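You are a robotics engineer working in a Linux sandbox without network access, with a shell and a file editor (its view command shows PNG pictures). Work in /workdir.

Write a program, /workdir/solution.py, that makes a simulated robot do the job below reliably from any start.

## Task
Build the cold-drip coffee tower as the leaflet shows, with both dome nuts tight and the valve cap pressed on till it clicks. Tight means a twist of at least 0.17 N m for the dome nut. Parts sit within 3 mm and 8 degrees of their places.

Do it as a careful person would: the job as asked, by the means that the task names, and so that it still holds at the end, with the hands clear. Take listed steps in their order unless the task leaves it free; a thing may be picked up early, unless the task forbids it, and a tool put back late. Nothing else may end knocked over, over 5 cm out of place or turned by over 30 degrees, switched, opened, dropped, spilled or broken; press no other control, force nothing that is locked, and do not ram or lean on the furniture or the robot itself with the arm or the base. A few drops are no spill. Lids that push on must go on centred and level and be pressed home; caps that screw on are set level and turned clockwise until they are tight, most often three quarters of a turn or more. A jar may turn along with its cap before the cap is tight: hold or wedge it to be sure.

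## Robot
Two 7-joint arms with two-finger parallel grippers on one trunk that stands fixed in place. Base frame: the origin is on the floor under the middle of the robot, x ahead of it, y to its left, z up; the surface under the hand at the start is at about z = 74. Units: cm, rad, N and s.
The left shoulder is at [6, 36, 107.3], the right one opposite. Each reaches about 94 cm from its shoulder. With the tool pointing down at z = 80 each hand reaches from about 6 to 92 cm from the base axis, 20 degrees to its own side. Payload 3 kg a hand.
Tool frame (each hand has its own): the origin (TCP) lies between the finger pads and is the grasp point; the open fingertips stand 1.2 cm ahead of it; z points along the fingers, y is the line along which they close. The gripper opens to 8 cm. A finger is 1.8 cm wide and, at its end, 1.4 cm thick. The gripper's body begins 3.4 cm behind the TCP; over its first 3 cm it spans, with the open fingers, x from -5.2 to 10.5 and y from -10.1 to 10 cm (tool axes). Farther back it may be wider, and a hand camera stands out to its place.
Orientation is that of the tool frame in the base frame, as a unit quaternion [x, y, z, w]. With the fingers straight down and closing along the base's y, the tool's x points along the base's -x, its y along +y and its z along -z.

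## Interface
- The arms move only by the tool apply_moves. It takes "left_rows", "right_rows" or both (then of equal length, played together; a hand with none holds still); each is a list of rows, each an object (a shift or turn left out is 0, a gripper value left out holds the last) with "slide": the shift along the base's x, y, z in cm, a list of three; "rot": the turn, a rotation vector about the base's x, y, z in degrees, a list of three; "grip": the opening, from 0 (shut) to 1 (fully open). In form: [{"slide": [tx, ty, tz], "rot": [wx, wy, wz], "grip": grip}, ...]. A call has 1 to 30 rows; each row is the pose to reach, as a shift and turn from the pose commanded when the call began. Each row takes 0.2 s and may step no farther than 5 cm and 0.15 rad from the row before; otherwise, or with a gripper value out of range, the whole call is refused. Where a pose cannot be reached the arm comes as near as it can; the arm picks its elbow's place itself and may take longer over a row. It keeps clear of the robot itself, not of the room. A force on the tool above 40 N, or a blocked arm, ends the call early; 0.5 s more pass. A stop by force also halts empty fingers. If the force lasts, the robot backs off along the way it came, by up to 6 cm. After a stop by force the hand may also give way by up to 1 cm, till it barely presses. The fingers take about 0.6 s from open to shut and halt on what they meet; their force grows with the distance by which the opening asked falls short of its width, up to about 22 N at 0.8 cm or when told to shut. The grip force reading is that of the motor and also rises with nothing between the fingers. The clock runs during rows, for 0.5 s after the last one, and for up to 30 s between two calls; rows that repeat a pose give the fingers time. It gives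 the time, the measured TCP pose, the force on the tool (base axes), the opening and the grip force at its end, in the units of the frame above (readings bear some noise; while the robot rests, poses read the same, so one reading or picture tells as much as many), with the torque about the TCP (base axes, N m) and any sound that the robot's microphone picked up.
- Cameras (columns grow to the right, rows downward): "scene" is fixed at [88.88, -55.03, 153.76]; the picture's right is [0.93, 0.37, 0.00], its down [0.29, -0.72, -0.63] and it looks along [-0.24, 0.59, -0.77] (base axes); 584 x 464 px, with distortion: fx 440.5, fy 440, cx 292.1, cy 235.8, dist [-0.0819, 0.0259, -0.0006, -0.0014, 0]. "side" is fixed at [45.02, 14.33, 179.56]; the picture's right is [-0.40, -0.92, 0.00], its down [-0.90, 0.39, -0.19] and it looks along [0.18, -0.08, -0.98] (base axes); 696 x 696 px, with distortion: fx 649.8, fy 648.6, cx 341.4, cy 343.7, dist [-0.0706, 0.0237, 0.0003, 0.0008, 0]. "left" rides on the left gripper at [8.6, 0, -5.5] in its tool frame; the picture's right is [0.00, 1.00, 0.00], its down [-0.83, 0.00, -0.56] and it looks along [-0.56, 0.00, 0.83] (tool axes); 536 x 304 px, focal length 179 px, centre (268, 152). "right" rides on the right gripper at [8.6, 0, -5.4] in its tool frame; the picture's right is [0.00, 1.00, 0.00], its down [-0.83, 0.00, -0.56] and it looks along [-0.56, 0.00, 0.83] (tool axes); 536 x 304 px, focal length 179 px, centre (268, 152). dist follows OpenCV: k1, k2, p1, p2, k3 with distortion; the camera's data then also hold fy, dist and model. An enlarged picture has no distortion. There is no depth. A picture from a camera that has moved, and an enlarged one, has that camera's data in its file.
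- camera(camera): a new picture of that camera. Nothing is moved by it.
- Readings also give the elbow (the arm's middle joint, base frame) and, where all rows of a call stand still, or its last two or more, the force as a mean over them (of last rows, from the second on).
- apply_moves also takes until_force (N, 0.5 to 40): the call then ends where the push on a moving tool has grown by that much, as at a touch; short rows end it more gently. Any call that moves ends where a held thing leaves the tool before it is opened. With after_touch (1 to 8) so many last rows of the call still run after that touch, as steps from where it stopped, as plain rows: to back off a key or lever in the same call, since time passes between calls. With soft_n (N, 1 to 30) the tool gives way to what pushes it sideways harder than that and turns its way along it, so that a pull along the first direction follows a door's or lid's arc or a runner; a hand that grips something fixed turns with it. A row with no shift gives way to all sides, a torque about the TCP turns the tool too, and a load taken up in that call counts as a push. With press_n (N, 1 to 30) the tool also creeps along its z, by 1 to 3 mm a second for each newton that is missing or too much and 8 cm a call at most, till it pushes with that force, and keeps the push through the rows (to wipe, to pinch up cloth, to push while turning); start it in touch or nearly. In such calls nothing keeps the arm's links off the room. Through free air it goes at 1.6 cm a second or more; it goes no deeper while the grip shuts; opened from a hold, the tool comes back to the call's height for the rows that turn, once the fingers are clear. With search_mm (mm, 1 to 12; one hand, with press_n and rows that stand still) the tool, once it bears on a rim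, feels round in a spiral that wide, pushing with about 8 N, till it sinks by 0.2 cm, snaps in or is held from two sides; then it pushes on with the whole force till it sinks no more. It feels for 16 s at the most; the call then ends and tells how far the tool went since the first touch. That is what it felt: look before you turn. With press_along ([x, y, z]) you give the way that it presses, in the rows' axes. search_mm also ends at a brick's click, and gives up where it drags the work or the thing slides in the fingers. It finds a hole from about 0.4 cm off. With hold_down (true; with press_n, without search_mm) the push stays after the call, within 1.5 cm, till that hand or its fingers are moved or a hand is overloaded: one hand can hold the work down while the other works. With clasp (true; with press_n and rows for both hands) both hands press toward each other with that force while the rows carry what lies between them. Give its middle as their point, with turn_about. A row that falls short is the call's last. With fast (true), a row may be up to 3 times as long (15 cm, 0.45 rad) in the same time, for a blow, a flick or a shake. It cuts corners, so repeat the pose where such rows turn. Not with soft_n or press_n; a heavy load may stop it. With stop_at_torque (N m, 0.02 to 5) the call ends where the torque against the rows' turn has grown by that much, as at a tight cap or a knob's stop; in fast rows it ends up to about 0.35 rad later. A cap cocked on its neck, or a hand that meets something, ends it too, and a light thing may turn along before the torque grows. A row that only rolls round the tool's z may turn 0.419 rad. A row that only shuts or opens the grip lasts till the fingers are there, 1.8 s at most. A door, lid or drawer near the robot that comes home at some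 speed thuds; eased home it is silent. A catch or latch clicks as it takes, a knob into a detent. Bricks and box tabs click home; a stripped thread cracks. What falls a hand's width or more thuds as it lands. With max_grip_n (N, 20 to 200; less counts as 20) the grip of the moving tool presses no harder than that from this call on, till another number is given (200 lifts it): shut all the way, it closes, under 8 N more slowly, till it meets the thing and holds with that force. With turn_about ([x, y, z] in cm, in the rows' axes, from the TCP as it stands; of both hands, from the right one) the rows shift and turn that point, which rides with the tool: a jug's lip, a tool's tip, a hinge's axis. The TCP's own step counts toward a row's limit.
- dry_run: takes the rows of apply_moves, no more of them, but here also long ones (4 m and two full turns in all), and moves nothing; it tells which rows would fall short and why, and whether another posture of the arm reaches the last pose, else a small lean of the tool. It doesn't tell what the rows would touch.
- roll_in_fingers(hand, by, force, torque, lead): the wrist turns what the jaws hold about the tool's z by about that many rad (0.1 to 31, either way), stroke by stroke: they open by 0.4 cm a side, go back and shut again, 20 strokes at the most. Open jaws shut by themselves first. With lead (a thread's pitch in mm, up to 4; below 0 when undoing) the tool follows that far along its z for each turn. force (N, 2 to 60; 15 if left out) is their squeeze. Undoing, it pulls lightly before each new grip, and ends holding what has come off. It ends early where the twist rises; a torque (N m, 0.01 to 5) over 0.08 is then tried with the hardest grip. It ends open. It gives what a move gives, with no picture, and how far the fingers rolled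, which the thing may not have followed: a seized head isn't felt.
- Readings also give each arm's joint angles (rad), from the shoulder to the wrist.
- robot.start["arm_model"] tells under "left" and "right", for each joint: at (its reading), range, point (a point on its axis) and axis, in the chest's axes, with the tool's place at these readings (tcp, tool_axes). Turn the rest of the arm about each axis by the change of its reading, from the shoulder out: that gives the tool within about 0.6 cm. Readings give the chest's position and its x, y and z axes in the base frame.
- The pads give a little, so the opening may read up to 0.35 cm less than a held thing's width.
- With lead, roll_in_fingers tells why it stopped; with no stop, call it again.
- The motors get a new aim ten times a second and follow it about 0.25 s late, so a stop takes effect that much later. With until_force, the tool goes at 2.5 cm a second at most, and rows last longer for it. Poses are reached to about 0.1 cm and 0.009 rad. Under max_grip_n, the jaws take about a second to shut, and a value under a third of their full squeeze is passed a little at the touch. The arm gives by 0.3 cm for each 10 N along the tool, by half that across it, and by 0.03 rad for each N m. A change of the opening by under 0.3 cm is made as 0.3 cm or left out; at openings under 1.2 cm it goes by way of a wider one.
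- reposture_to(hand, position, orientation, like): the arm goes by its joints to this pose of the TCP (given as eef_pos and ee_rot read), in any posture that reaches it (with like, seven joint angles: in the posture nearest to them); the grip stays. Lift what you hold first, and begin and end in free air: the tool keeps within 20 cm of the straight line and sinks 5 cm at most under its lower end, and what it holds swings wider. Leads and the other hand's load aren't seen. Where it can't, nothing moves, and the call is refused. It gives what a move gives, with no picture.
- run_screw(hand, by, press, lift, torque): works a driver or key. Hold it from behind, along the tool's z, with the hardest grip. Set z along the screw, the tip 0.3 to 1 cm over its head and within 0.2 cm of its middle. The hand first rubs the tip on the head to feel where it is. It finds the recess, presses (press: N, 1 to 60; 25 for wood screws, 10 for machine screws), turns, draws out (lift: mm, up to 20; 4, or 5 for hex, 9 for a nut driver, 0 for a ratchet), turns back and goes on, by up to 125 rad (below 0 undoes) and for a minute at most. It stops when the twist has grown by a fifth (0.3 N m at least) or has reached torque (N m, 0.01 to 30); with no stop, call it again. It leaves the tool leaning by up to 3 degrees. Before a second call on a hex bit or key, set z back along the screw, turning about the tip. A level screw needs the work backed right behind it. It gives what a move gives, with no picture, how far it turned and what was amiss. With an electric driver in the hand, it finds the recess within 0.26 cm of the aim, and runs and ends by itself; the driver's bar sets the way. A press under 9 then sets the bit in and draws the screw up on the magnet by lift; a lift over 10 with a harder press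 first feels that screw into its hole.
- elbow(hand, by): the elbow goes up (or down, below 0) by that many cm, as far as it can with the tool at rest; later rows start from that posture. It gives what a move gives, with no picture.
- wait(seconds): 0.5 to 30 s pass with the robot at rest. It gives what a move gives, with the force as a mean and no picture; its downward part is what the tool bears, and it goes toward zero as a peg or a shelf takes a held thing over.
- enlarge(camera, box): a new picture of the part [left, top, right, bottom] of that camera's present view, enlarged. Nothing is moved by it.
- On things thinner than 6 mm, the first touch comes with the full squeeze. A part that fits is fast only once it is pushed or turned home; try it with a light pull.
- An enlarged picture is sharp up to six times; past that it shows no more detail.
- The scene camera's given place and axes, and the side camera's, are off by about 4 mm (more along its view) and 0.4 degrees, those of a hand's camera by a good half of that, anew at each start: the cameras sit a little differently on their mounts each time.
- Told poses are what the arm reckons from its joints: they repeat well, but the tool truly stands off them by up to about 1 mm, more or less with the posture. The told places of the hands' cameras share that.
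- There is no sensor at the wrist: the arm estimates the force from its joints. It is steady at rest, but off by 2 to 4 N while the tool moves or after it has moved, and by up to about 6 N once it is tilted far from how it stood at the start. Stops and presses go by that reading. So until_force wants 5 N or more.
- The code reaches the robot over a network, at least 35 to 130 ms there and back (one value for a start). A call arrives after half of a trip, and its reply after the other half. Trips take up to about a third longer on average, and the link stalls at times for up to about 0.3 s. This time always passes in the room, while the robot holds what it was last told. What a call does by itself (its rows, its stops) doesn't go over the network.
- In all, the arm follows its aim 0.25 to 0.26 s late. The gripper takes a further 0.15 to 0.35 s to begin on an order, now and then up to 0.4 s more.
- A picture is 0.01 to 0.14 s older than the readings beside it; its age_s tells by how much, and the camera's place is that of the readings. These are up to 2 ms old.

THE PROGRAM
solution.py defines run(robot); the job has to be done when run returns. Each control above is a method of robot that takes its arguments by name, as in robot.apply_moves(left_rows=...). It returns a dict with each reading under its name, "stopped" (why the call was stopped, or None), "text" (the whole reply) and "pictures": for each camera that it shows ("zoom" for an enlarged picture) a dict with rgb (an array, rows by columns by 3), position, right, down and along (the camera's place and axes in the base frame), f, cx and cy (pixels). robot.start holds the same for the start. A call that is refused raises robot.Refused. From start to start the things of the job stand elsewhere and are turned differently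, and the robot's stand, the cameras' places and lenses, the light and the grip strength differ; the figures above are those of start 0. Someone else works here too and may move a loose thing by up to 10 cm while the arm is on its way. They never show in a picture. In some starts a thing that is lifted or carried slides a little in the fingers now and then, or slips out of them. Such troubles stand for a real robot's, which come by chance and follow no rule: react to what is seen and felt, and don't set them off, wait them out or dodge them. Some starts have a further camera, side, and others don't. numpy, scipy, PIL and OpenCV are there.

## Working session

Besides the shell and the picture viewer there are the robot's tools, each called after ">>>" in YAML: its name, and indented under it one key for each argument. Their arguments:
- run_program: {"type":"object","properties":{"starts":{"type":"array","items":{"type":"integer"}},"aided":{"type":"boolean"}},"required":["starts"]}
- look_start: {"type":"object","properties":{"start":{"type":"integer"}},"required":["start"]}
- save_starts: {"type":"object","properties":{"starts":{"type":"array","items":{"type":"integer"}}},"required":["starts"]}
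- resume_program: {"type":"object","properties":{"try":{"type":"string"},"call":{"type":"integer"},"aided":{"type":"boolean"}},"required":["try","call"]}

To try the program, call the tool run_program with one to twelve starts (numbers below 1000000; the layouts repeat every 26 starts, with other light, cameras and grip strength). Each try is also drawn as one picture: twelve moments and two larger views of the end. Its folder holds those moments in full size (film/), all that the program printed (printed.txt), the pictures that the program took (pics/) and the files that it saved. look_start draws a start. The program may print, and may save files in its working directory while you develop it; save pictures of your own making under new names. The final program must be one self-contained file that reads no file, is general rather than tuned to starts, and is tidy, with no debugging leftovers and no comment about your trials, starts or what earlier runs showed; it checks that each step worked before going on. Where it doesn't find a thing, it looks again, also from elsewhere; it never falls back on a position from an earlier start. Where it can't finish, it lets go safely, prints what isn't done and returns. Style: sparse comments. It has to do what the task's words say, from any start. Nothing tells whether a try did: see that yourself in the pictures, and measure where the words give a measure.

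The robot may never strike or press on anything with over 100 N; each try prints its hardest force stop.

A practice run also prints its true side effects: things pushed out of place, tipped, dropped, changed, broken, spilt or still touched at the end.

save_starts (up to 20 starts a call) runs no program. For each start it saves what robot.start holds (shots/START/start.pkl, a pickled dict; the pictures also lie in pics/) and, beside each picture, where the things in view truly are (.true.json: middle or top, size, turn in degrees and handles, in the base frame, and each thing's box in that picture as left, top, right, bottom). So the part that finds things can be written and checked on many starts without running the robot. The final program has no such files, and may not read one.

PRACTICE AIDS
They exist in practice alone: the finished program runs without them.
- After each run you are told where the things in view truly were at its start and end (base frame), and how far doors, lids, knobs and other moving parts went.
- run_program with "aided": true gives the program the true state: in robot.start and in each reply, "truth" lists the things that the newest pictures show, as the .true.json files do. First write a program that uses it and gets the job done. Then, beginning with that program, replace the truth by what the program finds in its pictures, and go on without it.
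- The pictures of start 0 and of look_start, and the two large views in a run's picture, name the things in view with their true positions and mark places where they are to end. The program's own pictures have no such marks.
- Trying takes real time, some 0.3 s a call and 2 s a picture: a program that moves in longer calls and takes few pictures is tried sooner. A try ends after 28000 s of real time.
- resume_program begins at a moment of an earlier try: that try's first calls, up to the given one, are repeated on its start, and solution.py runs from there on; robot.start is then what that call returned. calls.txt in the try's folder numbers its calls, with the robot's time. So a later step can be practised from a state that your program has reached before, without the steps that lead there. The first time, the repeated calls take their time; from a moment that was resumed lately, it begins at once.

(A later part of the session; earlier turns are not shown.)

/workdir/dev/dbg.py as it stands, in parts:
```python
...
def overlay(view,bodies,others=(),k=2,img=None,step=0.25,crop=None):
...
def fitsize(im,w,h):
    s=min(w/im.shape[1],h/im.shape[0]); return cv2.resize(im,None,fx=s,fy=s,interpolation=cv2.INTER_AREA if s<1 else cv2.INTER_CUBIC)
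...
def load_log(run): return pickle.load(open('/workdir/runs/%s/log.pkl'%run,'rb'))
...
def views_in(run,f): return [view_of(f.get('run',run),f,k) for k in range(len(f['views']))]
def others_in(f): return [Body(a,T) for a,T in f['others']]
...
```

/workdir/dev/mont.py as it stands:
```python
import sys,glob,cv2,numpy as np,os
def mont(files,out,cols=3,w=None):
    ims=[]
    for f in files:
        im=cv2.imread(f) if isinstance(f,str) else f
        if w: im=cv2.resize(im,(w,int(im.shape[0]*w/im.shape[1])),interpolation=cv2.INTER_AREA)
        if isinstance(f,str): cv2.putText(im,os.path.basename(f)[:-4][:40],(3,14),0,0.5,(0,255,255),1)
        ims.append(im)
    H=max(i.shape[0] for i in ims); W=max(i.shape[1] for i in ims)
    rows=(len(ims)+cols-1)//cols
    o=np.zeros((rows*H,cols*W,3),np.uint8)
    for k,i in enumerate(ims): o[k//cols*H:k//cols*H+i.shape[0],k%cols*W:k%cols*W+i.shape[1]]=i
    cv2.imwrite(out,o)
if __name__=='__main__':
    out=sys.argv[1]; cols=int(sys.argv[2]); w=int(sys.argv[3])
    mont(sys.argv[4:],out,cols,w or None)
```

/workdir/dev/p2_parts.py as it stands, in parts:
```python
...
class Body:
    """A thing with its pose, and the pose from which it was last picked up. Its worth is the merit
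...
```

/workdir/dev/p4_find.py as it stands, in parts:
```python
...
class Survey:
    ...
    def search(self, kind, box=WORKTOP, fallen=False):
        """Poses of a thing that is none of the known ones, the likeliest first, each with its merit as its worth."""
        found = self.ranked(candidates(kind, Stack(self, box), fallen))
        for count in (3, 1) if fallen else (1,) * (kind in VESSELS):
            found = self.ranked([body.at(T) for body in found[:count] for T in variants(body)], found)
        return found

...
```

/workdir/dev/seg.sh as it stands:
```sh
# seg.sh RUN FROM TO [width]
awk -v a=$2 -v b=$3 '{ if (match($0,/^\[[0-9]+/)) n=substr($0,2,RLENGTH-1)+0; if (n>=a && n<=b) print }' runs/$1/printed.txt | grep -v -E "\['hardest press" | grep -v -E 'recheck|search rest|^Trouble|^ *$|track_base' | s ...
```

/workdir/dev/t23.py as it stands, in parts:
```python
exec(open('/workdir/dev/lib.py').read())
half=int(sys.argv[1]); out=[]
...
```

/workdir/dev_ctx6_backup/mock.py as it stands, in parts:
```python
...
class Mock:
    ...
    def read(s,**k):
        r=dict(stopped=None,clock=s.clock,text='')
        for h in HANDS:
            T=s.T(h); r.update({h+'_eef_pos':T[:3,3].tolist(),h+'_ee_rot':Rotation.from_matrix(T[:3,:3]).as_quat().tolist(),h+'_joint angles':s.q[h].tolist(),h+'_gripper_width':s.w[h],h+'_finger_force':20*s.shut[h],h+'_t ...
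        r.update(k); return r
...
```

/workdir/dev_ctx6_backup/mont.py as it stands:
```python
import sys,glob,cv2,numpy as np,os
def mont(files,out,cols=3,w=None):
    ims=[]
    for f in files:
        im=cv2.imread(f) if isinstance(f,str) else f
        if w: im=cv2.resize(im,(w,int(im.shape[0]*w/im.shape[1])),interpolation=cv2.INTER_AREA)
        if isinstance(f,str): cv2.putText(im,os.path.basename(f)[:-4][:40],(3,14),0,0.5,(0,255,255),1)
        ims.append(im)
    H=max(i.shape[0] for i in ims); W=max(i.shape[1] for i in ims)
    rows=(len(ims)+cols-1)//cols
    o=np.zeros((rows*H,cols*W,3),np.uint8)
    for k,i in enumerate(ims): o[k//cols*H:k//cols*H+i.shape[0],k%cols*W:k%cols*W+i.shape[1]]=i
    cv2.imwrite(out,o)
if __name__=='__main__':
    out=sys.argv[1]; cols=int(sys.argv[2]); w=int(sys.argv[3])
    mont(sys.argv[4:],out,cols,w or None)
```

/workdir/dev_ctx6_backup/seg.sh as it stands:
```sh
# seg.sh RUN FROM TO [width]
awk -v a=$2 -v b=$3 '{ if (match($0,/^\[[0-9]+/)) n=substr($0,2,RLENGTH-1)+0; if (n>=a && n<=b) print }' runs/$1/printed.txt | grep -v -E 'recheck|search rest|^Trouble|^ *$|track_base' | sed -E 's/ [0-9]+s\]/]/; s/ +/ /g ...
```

```bash
cd /workdir; cat dev/dbg.py | head -70; python3 - <<'EOF'
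import re,glob
for f in sorted(glob.glob('runs/02[57]_*/printed.txt')):
    for l in open(f):
        m=re.search(r'held (.*) shares (\[.*\]) slid\(tool\) \[(.*?)\] swung \[(.*?)\] w (\S+) (v\d) (.*)',l)
        if m:
            s=[float(x) for x in m[3].split()]; w=[float(x) for x in m[4].split()]
            if max(map(abs,s))>.35 or abs(w[1])>5: print(f[5:16],l.split(']')[0].split()[0],m[1],m[2].replace(' ',''),s,w[1],m[6],m[7][:60])
EOF
```

```text
import glob,pickle,json,sys,os,time
sys.path.insert(0,'/workdir/dev')
from mont import mont
def load_data(s):
    f=[g for g in glob.glob(f'/workdir/runs/*_start{s}/data.pkl') if int(os.path.basename(os.path.dirname(g))[:3]) in (8,16,17)][0]
    return pickle.load(open(f,'rb'))
NAMES={'tower base':'base','coffee flask':'flask','flask funnel':'funnel','tower shelf':'shelf','brew glass':'glass','filter disc':'filter','drip sieve':'sieve','dome nut':'nut','water tank':'tank','valve needle':'needle','tank lid':'lid'}
def truth(s):
    o={}
    for f in sorted(glob.glob(f'/workdir/shots/{s}/pics/*.true.json')):
        d=json.load(open(f))['things']
        for t in d: o[(t['name'],tuple(t['centre']))]=t
    return list(o.values())
def true_body(t):
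    b=Body(NAMES.get(t['name'],t['name'])); b.T=pose(np.array(t['centre'])-Z*b.height/2,spin(Z,t['yaw'])); b.tilt=t['tilt']; return b
def loadpic(f):
    c=json.load(open(f[:-4]+'.json')); c['rgb']=cv2.imread(f)[...,::-1].copy(); return c
def rgb_of(view):
    g,r,b=np.moveaxis(view.image/LEVELS,2,0); return np.clip(np.exp(np.dstack([g+b/2,g,g+r/2]))-16,0,255).astype(np.uint8)
def overlay(view,bodies,others=(),k=2,img=None,step=0.25,crop=None):
    im=rgb_of(view) if img is None else img
    im=cv2.resize((255*(im/255.)**.75).astype(np.uint8),None,fx=k,fy=k,interpolation=cv2.INTER_CUBIC)
    al=[]
    for b in bodies:
        P,uv,n,tone,o=view.edges(b,[x for x in list(others)+list(bodies) if x is not b],step); al.append(uv)
        for p,oo in zip((uv+.5)*k-.5,o): cv2.circle(im,(int(p[0]*16),int(p[1]*16)),14,(0,255,0) if oo else (255,255,0),-1,cv2.LINE_AA,4)
    if crop is not None and len(np.vstack(al)):
        a=np.vstack(al); lo=np.maximum((a.min(0)-crop)*k,0).astype(int); hi=((a.max(0)+crop)*k).astype(int); im=im[lo[1]:hi[1],lo[0]:hi[0]]
    return np.ascontiguousarray(im)
def fitsize(im,w,h):
    s=min(w/im.shape[1],h/im.shape[0]); return cv2.resize(im,None,fx=s,fy=s,interpolation=cv2.INTER_AREA if s<1 else cv2.INTER_CUBIC)
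def cal_of(s,D=None,verbose=False,use=range(6)):
    D=D or load_data(s); M={}
    tb=[true_body(t) for t in D['start']['truth'] if t['name']=='tower base'][0]
    for h in HANDS:
        vs=[View(p) for p in D['log'] if p['hand']==h and p['tag'] in ['cal%d'%k for k in use]]
        vs+=survey_views(D,{h:np.eye(4) for h in HANDS})[HANDS.index(h)::2]
        b=tb.at(shifted(tb.T,[.3,-.2,0])); M[h],q=calibrate(b,vs,[])
        if verbose:
            res=[]
            for v in vs:
                v.T=v.told@M[h]; c=b.at(b.T.copy()); fit(c,[v],[],motions_at(c.centre,[Z],[X*.3,Y*.3]),.1); res.append(np.linalg.norm(c.centre-b.centre))
            print(s,h[0],'err',b.centre-tb.centre,round(yaw_of(b.T)-yaw_of(tb.T),1),'q %.2f'%q,M[h][:3,3],np.degrees(rotvec(M[h][:3,:3])),np.array(res))
    return M
def survey_views(D,M):
    out=[]
    for k in range(3):
        for h in HANDS:
            wide=[p for p in D['log'] if p['hand']==h and p['tag']=='wide%d'%k][0]
            tiles=[p for p in D['log'] if p['hand']==h and p['tag']=='survey%d'%k]
            out.append(View(mosaic(wide,tiles),M[h]))
    return out
def views_of(s):
    MM=pickle.load(open('/workdir/dev/mounts.pkl','rb')); D=load_data(s); return survey_views(D,MM[s]),D
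def truth_now(s,D):
    o={}
    for t in truth(s): o[(t['name'],tuple(np.round(np.array(t['centre'])/3)))]=t
    for t in D['start']['truth']:
        if not any(np.linalg.norm(np.array(t['centre'])-u['centre'])<1.5 and u['name']==t['name'] for u in o.values()): o[(t['name'],len(o))]=t
    return list(o.values())
def ortho(V,z=74.5,res=.25,box=(30,104,-70,62)):
    xs=np.arange(box[1],box[0],-res); ys=np.arange(box[3],box[2],-res); g=np.dstack([*np.meshgrid(xs,ys,indexing='ij'),np.full((len(xs),len(ys)),z)])
    best=np.full(g.shape[:2],1e9); out=np.zeros(g.shape,np.uint8)
    for v in V:
        uv=v.project(g); d=np.where(v.shows(uv),np.linalg.norm(g-v.eye,axis=2),1e9); m=d<best; best[m]=d[m]; out[m]=sample(rgb_of(v),uv)[m]
    return out
def world_of(s):
    K=[Body(k,T) for k,T in pickle.load(open('/workdir/dev/found%d.pkl'%s,'rb'))]
    r=[b for b in K if b.kind=='full rack'][0]; K.remove(r); K.append(Body('rack',r.T))
    K+=[Body(k,r.T@pose((x,0,z))) for k,x,z in RACKED]
025_start65 [794 nut [([32],32,2),([32],70,134)] [0.04, -0.0, 0.1] -17.03 v1 
025_start67 [340 sieve [([27],27,8),([27],38,134)] [-0.63, -0.0, 0.46] -3.86 v2 ERR [-0.6   0.11 -0.38] tilt 3.7/0
025_start67 [343 sieve [([27],27,8),([27],37,134)] [0.69, 0.0, -0.53] 4.28 v2 ERR [0.15 0.08 0.04] tilt 4.3/4
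025_start67 [836 needle [([17],36,8)] [-0.07, 0.0, 1.2] -8.8 v2 ERR [ 0.98 -0.05 -1.17] tilt 8.8/2
025_start67 [847 needle [([30],36,8)] [-0.26, 0.0, 1.2] -0.61 v2 ERR [ 1.92  0.08 -2.85] tilt 0.4/26
025_start67 [855 needle [([30],30,8),([30],40,134)] [-0.58, -0.0, -0.17] 7.62 v2 ERR [ 1.58  0.07 -2.79] tilt 7.5/26
025_start67 [890 needle [([22],22,8),([22],43,134)] [-0.54, 0.0, -0.76] 17.23 v2 ERR [ 0.28 -0.4  -1.51] tilt 17.2/18
025_start67 [980 needle [([24],62,8)] [-0.07, -0.0, -0.32] 9.69 v2 ERR [-0.21  0.01 -0.12] tilt 78.3/78
027_start52 [906 lid [([31],31,8),([31],39,134)] [-0.55, -0.0, 0.43] -2.32 v2 ERR [ 0.34  0.33 -0.32] tilt 2.4/0
027_start81 [661 nut [([29],29,2),([29],64,134)] [-0.75, 0.0, -0.77] -28.03 v1 
027_start81 [670 nut [([23],31,2),([23],45,134)] [0.68, -0.0, 0.53] 28.1 v2 
027_start86 [693 nut [([29],29,2),([29],54,134)] [-0.74, 0.0, -0.74] -0.02 v1 
027_start86 [696 nut [([32],32,2),([32],53,134)] [0.7, -0.0, 0.49] 8.02 v2 
027_start89 [396 upper post [([44],51,8)] [-0.07, -0.0, 1.1] -2.86 v2 ERR [ 0.28  0.04 -1.07] tilt 2.9/1 yaw -0.2
```

```bash
cd /workdir; python3 - <<'EOF'
import re,glob
n=0
for f in sorted(glob.glob('runs/0[12][0-9]_*/printed.txt')):
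    for l in open(f):
        m=re.search(r'held (.*) shares? (.*) slid\(tool\) \[(.*?)\] swung \[(.*?)\] w (\S+) (.*)',l)
        if m:
            n+=1
            s=[float(x) for x in m[3].split()]; w=[float(x) for x in m[4].split()]
            if (max(map(abs,s))>.22 or abs(w[1])>3.5) and f[5:8] not in ('018','019','020','026') and '025_start67' not in f: print(f[5:16],l.split(']')[0].split()[0],m[1],m[2].replace(' ',''),s,w[1],m[6][:50])
print(n)
EOF
```

```text
021_start0/ [291 filter [40,36,33,33,35,35,29,23,24] [-0.04, -0.01, 0.23] -1.77 v2 ERR [-0.01 -0.15 -0.36] tilt 1.8/0
021_start2/ [318 filter [33,34,33,33,37,27,27,22,31] [-0.03, 0.01, 0.27] -2.44 v2 ERR [ 0.15  0.2  -0.37] tilt 2.2/0
021_start2/ [784 lid [18,20,21,23,18,17,30,22,28] [-0.02, 0.01, 1.11] -3.32 v2 ERR [ 0.14  0.37 -1.43] tilt 3.2/75
021_start4/ [246 lower post [70,64,65,77,63,68,77,68,64] [0.01, -0.04, 0.83] 0.57 v2 ERR [ 0.07 -0.01 -0.17] tilt 0.6/1 yaw 1.2
021_start4/ [436 upper post [76,54,68,77,68,67,57,52,50] [-0.02, 0.03, 0.37] 0.93 v2 ERR [ 0.11 -0.02 -0.08] tilt 0.9/1 yaw 0.7
021_start4/ [468 upper post [71,43,60,69,52,57,51,45,51] [-0.03, 0.01, 0.32] -0.3 v2 ERR [ 0.15 -0.01 -0.03] tilt 0.2/0 yaw 0.7
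021_start4/ [503 shelf [70,21,26,67,30,22,52,21,24] [0.03, -0.04, 0.24] -0.11 v2 ERR [ 0.09 -0.03  0.01] tilt 0.4/0 yaw 0.4
022_start26 [187 lower post [([57],57,8)] [0.01, 0.0, -0.11] -3.96 v2 ERR [-0.03  0.15 -0.09] tilt 3.9/2 yaw 0.2
022_start26 [295 filter [([37],37,8)] [-0.02, 0.0, 0.27] -1.13 v2 ERR [ 0.01 -0.05 -0.33] tilt 0.8/0
022_start26 [406 upper post [([27],27,8),([27],36,134)] [-0.59, -0.0, 0.12] 5.94 v2 ERR [0.02 0.1  0.03] tilt 6.0/1 yaw -0.1
022_start26 [410 upper post [([47],47,8)] [0.03, 0.0, 0.12] -3.59 v2 ERR [ 0.28  0.08 -0.05] tilt 3.6/6 yaw 0.6
022_start29 [397 sieve [([35],60,8)] [-0.02, -0.0, 0.85] 0.17 v2 ERR [0.   0.02 0.03] tilt 0.2/0
022_start34 [313 filter [([38],38,8)] [-0.02, -0.0, 0.24] -1.51 v2 ERR [ 0.09 -0.1  -0.45] tilt 1.6/1
022_start34 [372 upper post [([24],37,8)] [0.01, 0.0, 1.14] 7.41 v2 ERR [-0.09  0.66 -0.15] tilt 7.3/1 yaw -0.4
022_start34 [377 upper post [([29],50,8)] [-0.03, -0.0, -0.08] -7.14 v2 ERR [ 0.04 -0.02 -0.05] tilt 7.5/8 yaw -0.0
022_start45 [385 filter [([40],40,8)] [-0.05, -0.0, 0.23] -1.67 v2 ERR [-0.08  0.11 -0.37] tilt 1.6/1
023_start10 [308 needle [([47],53,8)] [0.0, -0.0, 0.01] -7.27 v2 ERR [ 0.05 -0.47 -0.02] tilt 7.3/1
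023_start5/ [293 needle [([39],51,8)] [-0.03, -0.0, 1.15] -9.18 v2 ERR [ 0.44 -0.37 -1.04] tilt 9.2/1
024_start53 [564 filter [([35],35,8)] [-0.0, 0.0, 0.23] -1.91 v2 ERR [ 0.13  0.14 -0.32] tilt 1.8/1
024_start53 [658 upper post [([32],32,8),([32],43,134)] [-0.66, 0.0, 0.48] 2.31 v2 ERR [-0.25 -0.06 -0.51] tilt 2.2/0 yaw 0.2
024_start55 [669 sieve [([30],52,8)] [-0.02, -0.0, 0.38] -0.51 v2 ERR [ 0.02 -0.04 -0.03] tilt 0.5/0
024_start55 [704 upper post [([40],48,8)] [0.02, -0.0, 0.05] -8.18 v2 ERR [ 0.08  0.22 -0.01] tilt 8.0/2 yaw 0.6
024_start55 [739 upper post [([41],48,8)] [0.02, -0.0, 0.06] -5.62 v2 ERR [ 0.09  0.42 -0.17] tilt 5.3/6 yaw 0.0
024_start55 [1351 nut [([31],31,2),([31],48,134)] [0.79, -0.0, -0.8] 17.09 v2 ERR [ 0.04 -0.83  1.09] tilt 40.0/0
024_start58 [385 lower post [([38],46,8)] [0.03, -0.0, 0.19] -7.43 v2 ERR [ 0.03  0.44 -0.14] tilt 7.4/1 yaw 0.0
024_start58 [391 lower post [([18],47,8)] [-0.03, -0.0, -0.06] 6.88 v2 ERR [ 0.   -0.17 -0.13] tilt 7.0/8 yaw 0.4
024_start63 [732 shelf [([66],66,8)] [0.02, 0.0, 0.71] -0.18 v2 ERR [0.05 0.03 0.01] tilt 0.3/0 yaw 0.2
024_start71 [304 lower post [([24],57,8)] [0.04, -0.0, 0.37] -2.22 v2 ERR [-0.02 -0.   -0.37] tilt 2.2/1 yaw -0.2
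024_start71 [627 filter [([32],56,8)] [-0.07, 0.0, 0.25] -2.32 v2 ERR [-0.02  0.05 -0.33] tilt 2.4/0
024_start71 [856 upper post [([41],56,8)] [0.0, -0.0, 0.43] -0.36 v2 ERR [ 0.02 -0.01 -0.41] tilt 89.6/90 yaw 5.7
024_start71 [861 upper post [([60],60,8)] [-0.02, -0.0, -0.26] 0.79 v2 ERR [ 0.07 -0.04 -0.17] tilt 90.9/91 yaw 7.8
024_start71 [915 upper post [([64],64,8)] [0.03, 0.0, 0.25] 0.26 v2 ERR [ 0.14  0.04 -0.17] tilt 89.7/90 yaw 15.1
024_start71 [920 upper post [([59],59,8)] [-0.23, 0.0, -0.05] -0.04 v2 ERR [ 0.05  0.11 -0.39] tilt 0.3/0 yaw 0.3
024_start71 [948 needle [([21],28,8),([21],34,134)] [-1.34, 0.0, -0.27] -28.3 v2 ERR [-2.89  1.15 -1.  ] tilt 28.5/1
024_start71 [952 needle [([8],17,8),([8],60,134)] [0.58, 0.0, 0.18] 28.02 v2 ERR [ 0.51  0.36 -0.72] tilt 59.9/60
024_start71 [1041 shelf [([24],24,8),([24],34,134)] [0.11, 0.0, -0.45] -0.12 v2 ERR [-0.02 -0.14  0.37] tilt 0.3/12 yaw -0.2
024_start71 [1077 shelf [([23],32,8),([23],32,134)] [-0.03, 0.0, 0.86] 1.18 v2 ERR [-0.05 -0.12 -0.58] tilt 2.0/13 yaw 0.0
024_start71 [1170 shelf [([43],43,8)] [0.06, -0.0, -0.23] 0.4 v2 ERR [-0.03 -0.14 -0.08] tilt 0.5/3 yaw 0.1
024_start71 [1218 nut [([30],41,2)] [0.1, -0.0, 0.55] -0.02 v1 ERR [ 0.06  0.11 -0.53] tilt 0.3/0
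024_start71 [1220 nut [([40],40,2)] [-0.08, -0.0, -0.41] -0.02 v1 ERR [-0.05  0.12 -0.16] tilt 0.3/0
024_start71 [1347 nut [([36],45,2)] [0.01, -0.0, 0.37] 0.03 v2 
024_start71 [1363 nut [([25],25,2),([25],54,134)] [0.0, 0.0, -0.53] 17.01 v1 
024_start71 [1505 needle [([50],50,8)] [0.07, -0.0, 0.26] 0.1 v2 ERR [ 0.15  0.25 -0.28] tilt 87.9/90
024_start71 [1510 needle [([77],77,8)] [0.3, 0.0, -0.11] -1.54 v2 ERR [ 0.02 -0.07 -0.09] tilt 1.8/2
025_start54 [316 filter [([39],39,8)] [-0.03, 0.0, 0.25] -1.79 v2 ERR [ 0.18  0.07 -0.29] tilt 1.5/1
025_start56 [391 glass [([28],28,8)] [-0.07, -0.0, 0.26] -0.68 v2 ERR [ 0.06 -0.15 -0.19] tilt 54.1/54
025_start56 [437 filter [([38],38,8)] [-0.04, 0.0, 0.26] -1.22 v2 ERR [ 0.01 -0.17 -0.27] tilt 0.9/1
025_start57 [293 filter [([44],44,8)] [-0.06, -0.0, 0.26] -2.01 v2 ERR [ 0.09  0.17 -0.4 ] tilt 1.9/0
025_start57 [432 shelf [([36],55,8)] [0.0, 0.0, 0.04] -4.16 v2 ERR [-0.01 -0.07 -0.05] tilt 4.2/4 yaw -0.1
025_start61 [165 lower post [([51],51,8)] [-0.04, -0.0, 0.31] -0.25 v2 ERR [ 0.08  0.   -0.15] tilt 0.8/0 yaw 0.2
025_start61 [197 lower post [([57],57,8)] [-0.01, -0.0, 0.23] -1.58 v2 ERR [ 0.03  0.12 -0.19] tilt 1.6/1 yaw 0.1
025_start61 [305 filter [([35],35,8)] [-0.04, 0.0, 0.26] -1.68 v2 ERR [ 0.06 -0.07 -0.36] tilt 1.8/0
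025_start65 [794 nut [([32],32,2),([32],70,134)] [0.04, -0.0, 0.1] -17.03 v1 
027_start52 [906 lid [([31],31,8),([31],39,134)] [-0.55, -0.0, 0.43] -2.32 v2 ERR [ 0.34  0.33 -0.32] tilt 2.4/0
027_start52 [911 lid [([27],40,8)] [0.11, -0.0, -0.28] 3.03 v2 ERR [ 0.31 -0.07 -0.15] tilt 3.1/3
027_start81 [343 filter [([36],36,8)] [-0.03, 0.0, 0.29] -1.69 v2 ERR [-0.09 -0.08 -0.37] tilt 1.5/1
027_start81 [661 nut [([29],29,2),([29],64,134)] [-0.75, 0.0, -0.77] -28.03 v1 
027_start81 [670 nut [([23],31,2),([23],45,134)] [0.68, -0.0, 0.53] 28.1 v2 
027_start86 [693 nut [([29],29,2),([29],54,134)] [-0.74, 0.0, -0.74] -0.02 v1 
027_start86 [696 nut [([32],32,2),([32],53,134)] [0.7, -0.0, 0.49] 8.02 v2 
027_start89 [396 upper post [([44],51,8)] [-0.07, -0.0, 1.1] -2.86 v2 ERR [ 0.28  0.04 -1.07] tilt 2.9/1 yaw -0.2
027_start92 [330 filter [([35],35,8)] [-0.03, -0.0, 0.31] -1.81 v2 ERR [-0.14 -0.05 -0.35] tilt 2.0/1
2490
```

```bash
cd /workdir; sed -n 70,140p dev/dbg.py; cat dev/lib.py
```

```text
    K+=[Body(k,r.T@pose((x,0,z))) for k,x,z in RACKED]
    return K
def describe(t,part):
    P=part.T@t.hold; Q=t.end@t.hold
    return '%s c%.1f lean %d/%d'%(t.hand[0],t.cost,angle(P[:3,2],-Z),angle(Q[:3,2],-Z))
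def load_log(run): return pickle.load(open('/workdir/runs/%s/log.pkl'%run,'rb'))
def view_of(run,f,k=0):
    no,mount,screens,hand=f['views'][k]
    v=View(loadpic(zoom_file(run,no)),mount,[hand_body(*a) for a in screens]); v.no=no; v.hand=hand
    if k: v.slack=motions_at(v.eye,shifts=[.15*X,.15*Y,.03*Z])
    return v
def views_in(run,f): return [view_of(f.get('run',run),f,k) for k in range(len(f['views']))]
def others_in(f): return [Body(a,T) for a,T in f['others']]
def show_fits(run,F,k=1,cols=4,crop=None,which='after',raw=False,size=None,only=None):
    ims=[]
    for f in F:
      for v in views_in(run,f)[only or slice(None)]:
        im=overlay(v,[Body(f['kind'],f[which])],others_in(f),k=k,crop=crop,step=(100 if raw else .25) )
        if size: im=fitsize(im,*size)
        cv2.putText(im,'%d %s %s %d'%(f['no'],f['by'][:9],f['kind'],100*f['share']),(3,14),0,.45,(255,255,255),1,cv2.LINE_AA); ims.append(im)
    mont(ims,'/workdir/v/a.png',cols)
def best_fits(L):
    o={}
    for f in L['fits']:
        key=(f['no'],f['kind'],f['by'],tuple(np.round(f['after'][:2,3]/4)) if f['by']=='track' else 0)
        if key not in o or f['by']=='refit' or (f['by']=='track_held' and f['share']>o[key]['share']+.08): o[key]=f
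    return list(o.values())
@cache
def zoom_files(run):
    nos=[int(l.split()[0]) for l in open('/workdir/runs/%s/calls.txt'%run) if 'enlarge' in l]
    fs=sorted(glob.glob('/workdir/runs/%s/pics/*_zoom.png'%run),key=lambda f:int(os.path.basename(f).split('_')[0]))
    return dict(zip(nos[::-1],fs[::-1]))
def zoom_file(run,no): return zoom_files(run)[no]
def true_of(truth,body):
    T=[t for t in truth or [] if NAMES.get(t['name'],t['name'])==body.kind]
    t=min(T,key=lambda t:np.linalg.norm(body.centre-t['centre'])) if T else None
    return t if t and np.linalg.norm(body.centre-t['centre'])<6 else None
def run_survey(run):
    """raw panoramas and calibration zooms by hand"""
    files=sorted(glob.glob('/workdir/runs/%s/pics/*.png'%run),key=lambda f:int(os.path.basename(f).split('_')[0]))
    files=[f for f in files if not os.path.basename(f).startswith('000')][2:]
    wide={h:[] for h in HANDS}
    for k in range(8):
        P=[loadpic(f) for f in files[5*k:5*k+5]]; wide[HANDS[k%2]].append(View(mosaic(P[0],P[1:])))
    return wide,dict(left=[View(loadpic(f)) for f in files[40:47]],right=[View(loadpic(f)) for f in files[47:54]])
def builder_of(run,step,n=0):
    S=[s for s in load_log(run)['states'] if len(s['tower'])-1==step][n]
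    B=Builder.__new__(Builder); B.rig=Rig.__new__(Rig); B.rig.arms={h:Arm(S['start'],h) for h in HANDS}
    B.tower,B.loose,B.fixtures=([Body(k,T) for k,T in S[x]] for x in ('tower','loose','fixtures')); B.clutter=S['clutter']; B.held={}; B.missing=S['missing']; B.area=np.float32(S['area']); B.tried=[]
    return B
def ideal(s,step):
    D=load_data(s); K=world_of(s)
    B=Builder.__new__(Builder); B.rig=Rig.__new__(Rig); B.rig.arms={h:Arm(D['start'],h) for h in HANDS}; B.clutter=np.load('/workdir/v/clutter%d.npy'%s); B.held={}
    B.tower=[K[0]]; B.tower+=[B.place_of(k) for k in range(step)]; B.fixtures=[b for b in K[1:] if b.kind not in GRIPS]; B.loose=[b for b in K if b.kind in GRIPS]
    for k in range(step): B.loose.remove([b for b in B.loose if b.kind==STEPS[k][0]][0])
    return B
def why(B,part,h,n=6):
    H=holds_of(part.kind)[0].reshape(-1,4,4); T=part.T@H; a=B.rig.arms[h]; g=GRIPS[part.kind]; balls=hand_balls(g.width+g.gap)
    q=a.posture(T); e=a.ease(T,q); ok=np.flatnonzero((e>0)&(Scene([]).clearance(carry(T,balls[:,:3]),balls[:,3])>.2)); print(h,'reachable',len(ok))
    O=B.bodies(part); G=np.array([np.minimum(Scene([o]).clearance(carry(T[ok],balls[:,:3]),balls[:,3]+0)+9*0,Scene([o]).clearance(*a.balls(q[ok]))) for o in O])
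    for k in np.argsort(-G.min(0))[:n]: print('  lean %d pitch %d gap %.1f %s ease %.2f'%(angle(T[ok[k],:3,2],-Z),angle(H[ok[k],:3,2],-Z),G[:,k].min(),O[G[:,k].argmin()].kind,e[ok[k]]),T[ok[k],:3,0])
def panoramas(run,first,mounts,screens=None):
    """the eight panoramas taken after that call: left ones, then right ones"""
    files=sorted(glob.glob('/workdir/runs/%s/pics/*.png'%run),key=lambda f:int(os.path.basename(f).split('_')[0]))
    cams=[int(l.split()[0]) for l in open('/workdir/runs/%s/calls.txt'%run) if 'camera' in l and int(l.split()[0])>first][:8]
    out={h:[] for h in HANDS}
    for k,c in enumerate(cams):
        i=files.index(zoom_file(run,c+1)); P=[loadpic(f) for f in files[i-1:i+4]]; h=HANDS[k%2]
        sc=[hand_body(*a) for a in screens[4*(k%2)+k//2]] if screens else ()
        out[h].append(View(mosaic(P[0],P[1:]),mounts[h],sc))
    return out['left']+out['right']
import glob
for _f in sorted(glob.glob('/workdir/dev/p[0-9]_*.py'))+['/workdir/dev/dbg.py']: exec(compile(open(_f).read(),_f,'exec'))
np.set_printoptions(precision=2,suppress=True,linewidth=170)
```

```bash
cd /workdir; cat > /tmp/s1.py <<'EOF'
exec(open('/workdir/dev/lib.py').read())
ims=[]
for run,no in (('027_start81',661),('027_start86',693),('027_start89',395),('027_start52',905)):
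    L=load_log(run); F=[f for f in L['fits'] if f['by']=='track_held' and no-1<=f['no']<=no+1]
    print(run,[(f['no'],round(f['share'],2)) for f in F])
    for f in (F[0],F[-1]) if len(F)>1 else (dict(F[0],after=F[0]['after']),):
        for v in views_in(run,f):
            im=overlay(v,[Body(f['kind'],f['after'])],others_in(f),k=2,crop=45); im=fitsize(im,380,330)
            cv2.putText(im,'%s %d %s %d'%(run[-2:],v.no,f['kind'],100*f['share']),(3,14),0,.45,(255,255,255),1,cv2.LINE_AA); ims.append(im)
mont(ims,'/workdir/v/a.png',4)
EOF
python3 /tmp/s1.py
```

```text
027_start81 [(661, np.float64(0.29)), (661, np.float64(0.64))]
027_start86 [(693, np.float64(0.3)), (693, np.float64(0.55))]
027_start89 [(395, np.float64(0.51))]
027_start52 [(905, np.float64(0.31)), (905, np.float64(0.39))]
```

View /workdir/v/a.png

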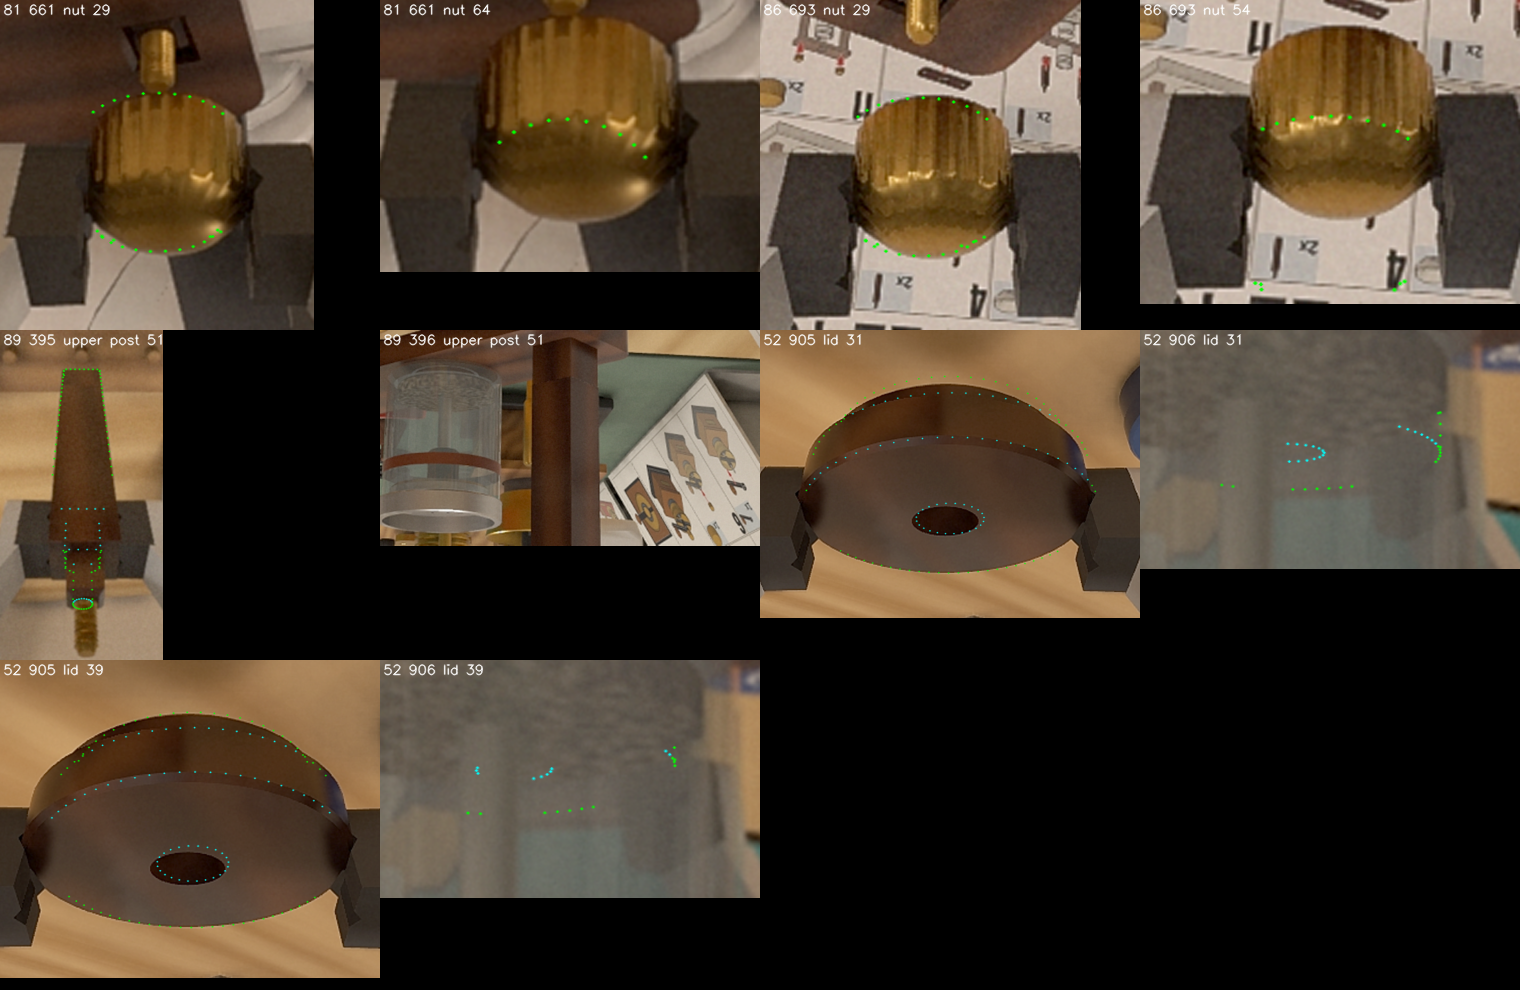

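```bash
cd /workdir; cat dev/t22.py; cat dev/two.sh
```

```text
# in-hand fits, chained as in the run: t22.py half kinds
exec(open('/workdir/dev/lib.py').read())
from collections import defaultdict
half=int(sys.argv[1]); kinds=sys.argv[2].split(','); exec(sys.argv[3] if len(sys.argv)>3 else '')
class R_:
    def tool(self,h): return self.T
R=defaultdict(list)
for run in sorted(os.path.basename(os.path.dirname(f)) for f in glob.glob('/workdir/runs/02[2456]_*/log.pkl'))[half::2]:
    L=load_log(run); calls={}
    for f in L['fits']:
        if f['by']=='track_held' and (f['no'] not in calls or f['share']>calls[f['no']]['share']+.06): calls[f['no']]=f
    prev=None
    for no,f in sorted(calls.items()):
        k=f['kind'].split()[-1]
        if k not in kinds: continue
        tool=[a for a in f['views'][0][2] if not a[2]][0][0]
        if prev is None or no-prev[0]>12 or prev[1]!=f['kind']: hold=inverse(f['before' if f['share']>.3 and np.abs(f['before']-f['after']).max()<.3 else 'after'])@tool
        W=World.__new__(World); W.rig=R_(); W.rig.T=tool; part=Body(f['kind'],tool@inverse(hold)); W.held={'h':(part,hold)}
        W.tower,W.loose,W.fixtures=others_in(f),[],[]
        shares=[]; old=best_fit
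        def best_fit(*a): s=old(*a); shares.append(s); return s
        try: W.track_held('h',views_in(run,f))
        except Trouble: pass
        best_fit=old; hold=W.held['h'][1]; prev=no,f['kind']
        t=true_of(f['truth'],part)
        if t:
            e=part.centre-t['centre']+(0,0,.07); dt=angle(part.T[:3,2],Z)-t['tilt']; R[k].append((np.hypot(*e[:2]),abs(e[2]),abs(dt),shares[-1],len(shares)))
            if np.linalg.norm(e)>.45 or abs(dt)>4: print('BAD',run,no,k,e,'tilt',int(angle(part.T[:3,2],Z)),t['tilt'],np.round(shares,2))
for k,v in R.items():
    v=np.array(v); print(k,len(v),'xy med/90 %.2f %.2f z %.2f %.2f tilt %.1f %.1f'%tuple(np.quantile(v[:,:3],(.5,.9),axis=0).T.ravel()),'share min/10/med %.2f %.2f %.2f'%tuple(np.quantile(v[:,3],(0,.1,.5))),'wide',int((v[:,4]>1).sum()))
(python3 /workdir/dev/$1.py 0 $2 $3 $4 > /workdir/v/o0 2>&1 & python3 /workdir/dev/$1.py 1 $2 $3 $4 > /workdir/v/o1 2>&1; wait); sort /workdir/v/o0 /workdir/v/o1
```

```bash
cd /workdir; cp -r dev /workdir/dev_ctx9_backup 2>/dev/null; sed -i 's/02\[2456\]_/02[24567]_/; s/if prev is None or no-prev\[0\]>12 or prev\[1\]!=f\[.kind.\]: hold=/if prev is None or no-prev[0]>12 or prev[1]!=f["kind"]: grasped=hold=/; s/W.tower,W.loose,W.fixtures=others_in(f),\[\],\[\]/W.tower,W.loose,W.fixtures=others_in(f),[],[]; W.grasped=grasped/' dev/t22.py; export OMP_NUM_THREADS=1 OPENBLAS_NUM_THREADS=1; time timeout 570 sh dev/two.sh t22 post,nut,lid,sieve,needle > /tmp/old22.txt; cut -c1-130 /tmp/old22.txt | head -70
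```

```text
BAD 022_start32 194 post [-0.02  0.46  0.2 ] tilt 6 0 [0.6]
BAD 022_start34 371 post [-0.09  0.67 -0.08] tilt 7 1 [0.38]
BAD 024_start53 657 post [-0.24 -0.05 -0.44] tilt 2 0 [0.47]
BAD 024_start55 1350 nut [ 0.04 -0.83  1.17] tilt 40 0 [0.5]
BAD 024_start55 1353 nut [ 0.57 -1.3   0.37] tilt 0 40 [0.42]
BAD 024_start58 384 post [ 0.02  0.44 -0.07] tilt 7 1 [0.47]
BAD 024_start71 1218 nut [ 0.06  0.11 -0.46] tilt 0 0 [0.41]
BAD 024_start71 947 needle [-0.33  0.16 -2.07] tilt 1 1 [0.3  0.37]
BAD 024_start71 951 needle [ 1.44  1.29 -1.48] tilt 56 60 [0.34]
BAD 025_start67 339 sieve [-0.6   0.11 -0.31] tilt 3 0 [0.27 0.39]
BAD 025_start67 846 needle [ 1.09  0.05 -1.8 ] tilt 11 26 [0.4]
BAD 025_start67 854 needle [ 1.04  0.04 -1.91] tilt 12 26 [0.39]
BAD 025_start67 862 needle [ 1.31  0.02 -1.77] tilt 4 18 [0.39]
BAD 025_start67 870 needle [ 1.2  -0.02 -1.78] tilt 5 19 [0.39]
BAD 025_start67 878 needle [ 0.76  0.03 -3.46] tilt 14 19 [0.3  0.41]
BAD 025_start67 889 needle [ 0.01 -0.05 -2.72] tilt 15 18 [0.26 0.33]
BAD 025_start70 459 post [ 0.17 -0.26  0.03] tilt 6 1 [0.45]
BAD 027_start52 905 lid [ 0.34  0.33 -0.25] tilt 2 0 [0.39]
BAD 027_start89 395 post [ 0.28  0.04 -0.98] tilt 2 1 [0.51]
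BAD 027_start89 400 post [-0.1  -0.08 -1.01] tilt 2 3 [0.49]
BAD 027_start89 403 post [-0.03 -0.   -1.01] tilt 0 0 [0.51]
BAD 027_start89 410 post [-0.    0.02 -1.01] tilt 0 1 [0.48]
BAD 027_start89 417 post [ 0.02  0.01 -1.  ] tilt 0 0 [0.44]
BAD 027_start89 424 post [-0.02  0.02 -1.04] tilt 0 1 [0.48]
BAD 027_start89 431 post [-0.08 -0.03 -0.98] tilt 0 0 [0.48]
BAD 027_start89 437 post [ 0.05 -0.01 -0.95] tilt 0 0 [0.51]
BAD 027_start89 445 post [ 0.22  0.   -0.89] tilt 3 1 [0.39]
BAD 027_start94 274 post [ 0.03 -0.15  1.87] tilt 1 0 [0.64]
BAD 027_start94 278 post [0.08 0.   1.85] tilt 0 1 [0.63]
BAD 027_start94 281 post [0.05 0.07 1.75] tilt 0 1 [0.63]
BAD 027_start94 288 post [0.01 0.02 1.51] tilt 1 1 [0.63]
BAD 027_start94 296 post [-0.03  0.04  1.53] tilt 0 1 [0.62]
BAD 027_start94 304 post [0.02 0.02 1.44] tilt 0 2 [0.62]
BAD 027_start94 312 post [-0.01  0.05  1.35] tilt 0 1 [0.59]
BAD 027_start94 320 post [-0.03  0.02  1.26] tilt 0 2 [0.62]
lid 68 xy med/90 0.09 0.16 z 0.04 0.10 tilt 0.5 0.9 share min/10/med 0.39 0.43 0.48 wide 0
lid 89 xy med/90 0.10 0.19 z 0.04 0.10 tilt 0.4 1.0 share min/10/med 0.36 0.42 0.50 wide 1
needle 44 xy med/90 0.13 0.20 z 0.06 0.12 tilt 0.4 0.8 share min/10/med 0.43 0.51 0.64 wide 0
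needle 50 xy med/90 0.11 0.79 z 0.07 1.78 tilt 0.4 3.8 share min/10/med 0.31 0.39 0.64 wide 4
nut 44 xy med/90 0.10 0.20 z 0.08 0.15 tilt 0.3 0.8 share min/10/med 0.40 0.52 0.71 wide 0
nut 52 xy med/90 0.09 0.16 z 0.06 0.11 tilt 0.1 0.5 share min/10/med 0.42 0.53 0.69 wide 0
post 239 xy med/90 0.10 0.19 z 0.04 0.11 tilt 0.5 1.0 share min/10/med 0.27 0.45 0.57 wide 1
post 292 xy med/90 0.10 0.20 z 0.04 0.14 tilt 0.5 1.0 share min/10/med 0.29 0.44 0.58 wide 3
sieve 47 xy med/90 0.07 0.16 z 0.04 0.10 tilt 0.4 0.8 share min/10/med 0.37 0.40 0.52 wide 2
sieve 53 xy med/90 0.11 0.18 z 0.06 0.13 tilt 0.5 0.9 share min/10/med 0.32 0.40 0.48 wide 1
real	2m22.315s
user	4m32.036s
sys	0m2.393s
```

```bash
cd /workdir; sh dev/seg.sh 027_start94 255 345 190 | grep -v "lean frame" | cut -c1-175 | head -44; cat > /tmp/s1.py <<'EOF'
exec(open('/workdir/dev/lib.py').read())
ims=[]
for run,no in (('027_start94',274),('027_start94',281)):
    L=load_log(run); F=[f for f in L['fits'] if f['by']=='track_held' and no-1<=f['no']<=no+1]
    for f in F[:1]:
        for v in views_in(run,f):
            im=overlay(v,[Body(f['kind'],f['after'])],others_in(f),k=2,crop=90); im=fitsize(im,380,600)
            cv2.putText(im,'%s %d %s %d'%(run[-2:],v.no,f['kind'],100*f['share']),(3,14),0,.45,(255,255,255),1,cv2.LINE_AA); ims.append(im)
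mont(ims,'/workdir/v/a.png',4)
EOF
python3 /tmp/s1.py
```

```text
[258] inspect lower post v2 share 0.67 moved [-0.02 -0.01 -0.04] turn [-0.01 -0.2 -1.16] ERR [0.09 0.06 -0.07] tilt 0.2/0 yaw -1.4
[263] STEP 3 lower post real 569
[263] pick lower post [76.24 -7.29 81.85] tilt 0 right cost 0.6 lean 0/0 hold [0. 0. 10.6] to [64.55 8.47 76.72]
[266] refit lower post v2 merit 0.84 share 0.67 moved [0.01 -0.07 -0. ] ERR [0.15 -0.06 0.05] tilt 0.0/0 yaw 0.0
[270] feel 10 met False left [-0.01 -0.02 0. ] F [2.7,-0.6,-1.0]
[275] held lower post shares [([64],64,8)] slid(tool) [0.01 -0. 0.09] swung [0.02 1.13 -0. ] w 0.95 v2 ERR [0.03 -0.15 1.8 ] tilt 1.1/0 yaw 0.5
[279] held lower post shares [([63],63,8)] slid(tool) [-0.03 -0. -0.02] swung [-0.21 -1.27 -0. ] w 0.95 v2 ERR [0.08 0. 1.78] tilt 0.9/1 yaw 0.6
[279] track base v2 share 0.60 moved [0.06 0.01 0. ] turn [0. 0. -0.06] ERR [0.21 0.08 -0.08] tilt 0.0/0 yaw -0.1
[282] held lower post shares [([63],63,8)] slid(tool) [-0.02 0. 0.15] swung [-0.06 0.38 -0. ] w 0.95 v2 ERR [0.05 0.07 1.68] tilt 0.2/1 yaw 0.6
[282] track base v2 share 0.56 moved [0.01 -0. -0. ] turn [0. 0. 0.03] ERR [0.22 0.08 -0.08] tilt 0.0/0 yaw -0.1
[285] feel 8 met True left [0.04 0. 2.55] F [1.6,-1.7,-0.5]
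[286] apply_moves ['the right tool went since the first touch: [0.01,-0.01,-0.18]']
[286] round moved [0.01 -0.01 -0.2 ] F [0.9,-1.4,7.5]
[289] held lower post shares [([62],62,8)] slid(tool) [-0.03 -0. 0.05] swung [0.03 -1.07 0. ] w 0.95 v2 ERR [0.01 0.02 1.44] tilt 1.1/1 yaw -0.3
[289] track base v2 share 0.56 moved [-0.01 -0. -0. ] turn [0. 0. 0.05] ERR [0.21 0.08 -0.08] tilt 0.0/0 yaw -0.0
[293] feel 8 met True left [0.04 -0.02 2.31] F [-0.7,0.0,-0.2]
[294] apply_moves ['the right tool went since the first touch: [-0.03,0.0,0.01]']
[294] round moved [-0.02 0.02 0.02] F [1.3,-1.4,7.4]
[297] held lower post shares [([61],61,8)] slid(tool) [0. -0. -0.01] swung [0.19 -0.37 0. ] w 0.95 v2 ERR [-0.03 0.04 1.46] tilt 0.2/1 yaw 0.2
[297] track base v2 share 0.56 moved [0.01 -0. 0. ] turn [0. 0. -0.05] ERR [0.22 0.07 -0.08] tilt 0.0/0 yaw -0.1
[301] feel 8 met True left [0.04 0.02 2.36] F [-0.1,0.5,-1.8]
[302] apply_moves ['the right tool went since the first touch: [-0.1,-0.03,0.02]']
[302] round moved [-0.02 -0.01 0.02] F [-1.6,-1.3,9.9]
[305] held lower post shares [([61],61,8)] slid(tool) [-0.01 -0. 0.12] swung [0.17 -0.42 0. ] w 0.95 v2 ERR [0.02 0.02 1.37] tilt 0.2/2 yaw 0.7
[305] track base v2 share 0.57 moved [-0.01 0. 0. ] turn [0. 0. 0.05] ERR [0.22 0.08 -0.08] tilt 0.0/0 yaw -0.0
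[309] feel 8 met True left [-0.01 0.03 2.26] F [2.0,-2.4,0.2]
[310] apply_moves ['the right tool went since the first touch: [-0.02,0.0,-0.03]']
[310] round moved [-0.01 0.01 -0.03] F [0.5,-1.5,6.2]
[313] held lower post shares [([59],59,8)] slid(tool) [0. 0. 0.09] swung [-0.33 -0.12 -0. ] w 0.95 v2 ERR [-0.01 0.05 1.28] tilt 0.4/1 yaw 0.2
[313] track base v2 share 0.56 moved [0.01 -0.02 0. ] turn [0. 0. -0.03] ERR [0.23 0.06 -0.08] tilt 0.0/0 yaw -0.0
[317] feel 8 met True left [0.07 -0.07 2.13] F [-0.9,-2.4,-0.2]
[318] apply_moves ['the right tool went since the first touch: [0.05,0.02,0.05]']
[318] round moved [0.05 0.04 0.05] F [-1.6,-4.4,7.7]
[321] held lower post shares [([62],62,8)] slid(tool) [0.01 0. 0.07] swung [-0.46 -1.41 -0. ] w 0.95 v2 ERR [-0.03 0.02 1.19] tilt 0.8/2 yaw 0.0
[321] track base v2 share 0.58 moved [0.01 0.01 0. ] turn [0. 0. 0.09] ERR [0.24 0.07 -0.08] tilt 0.0/0 yaw 0.0
[324] feel 8 met True left [0.01 0.03 2.14] F [0.2,1.1,-0.1]
[325] apply_moves ['the right tool went since the first touch: [0.01,-0.07,0.01]']
[325] round moved [0.05 -0.1 0. ] F [-1.8,3.5,6.9]
[326] TROUBLE ('the lower post does not go into its seat',) run>build>carry_on>do_step>set_on>insert
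```

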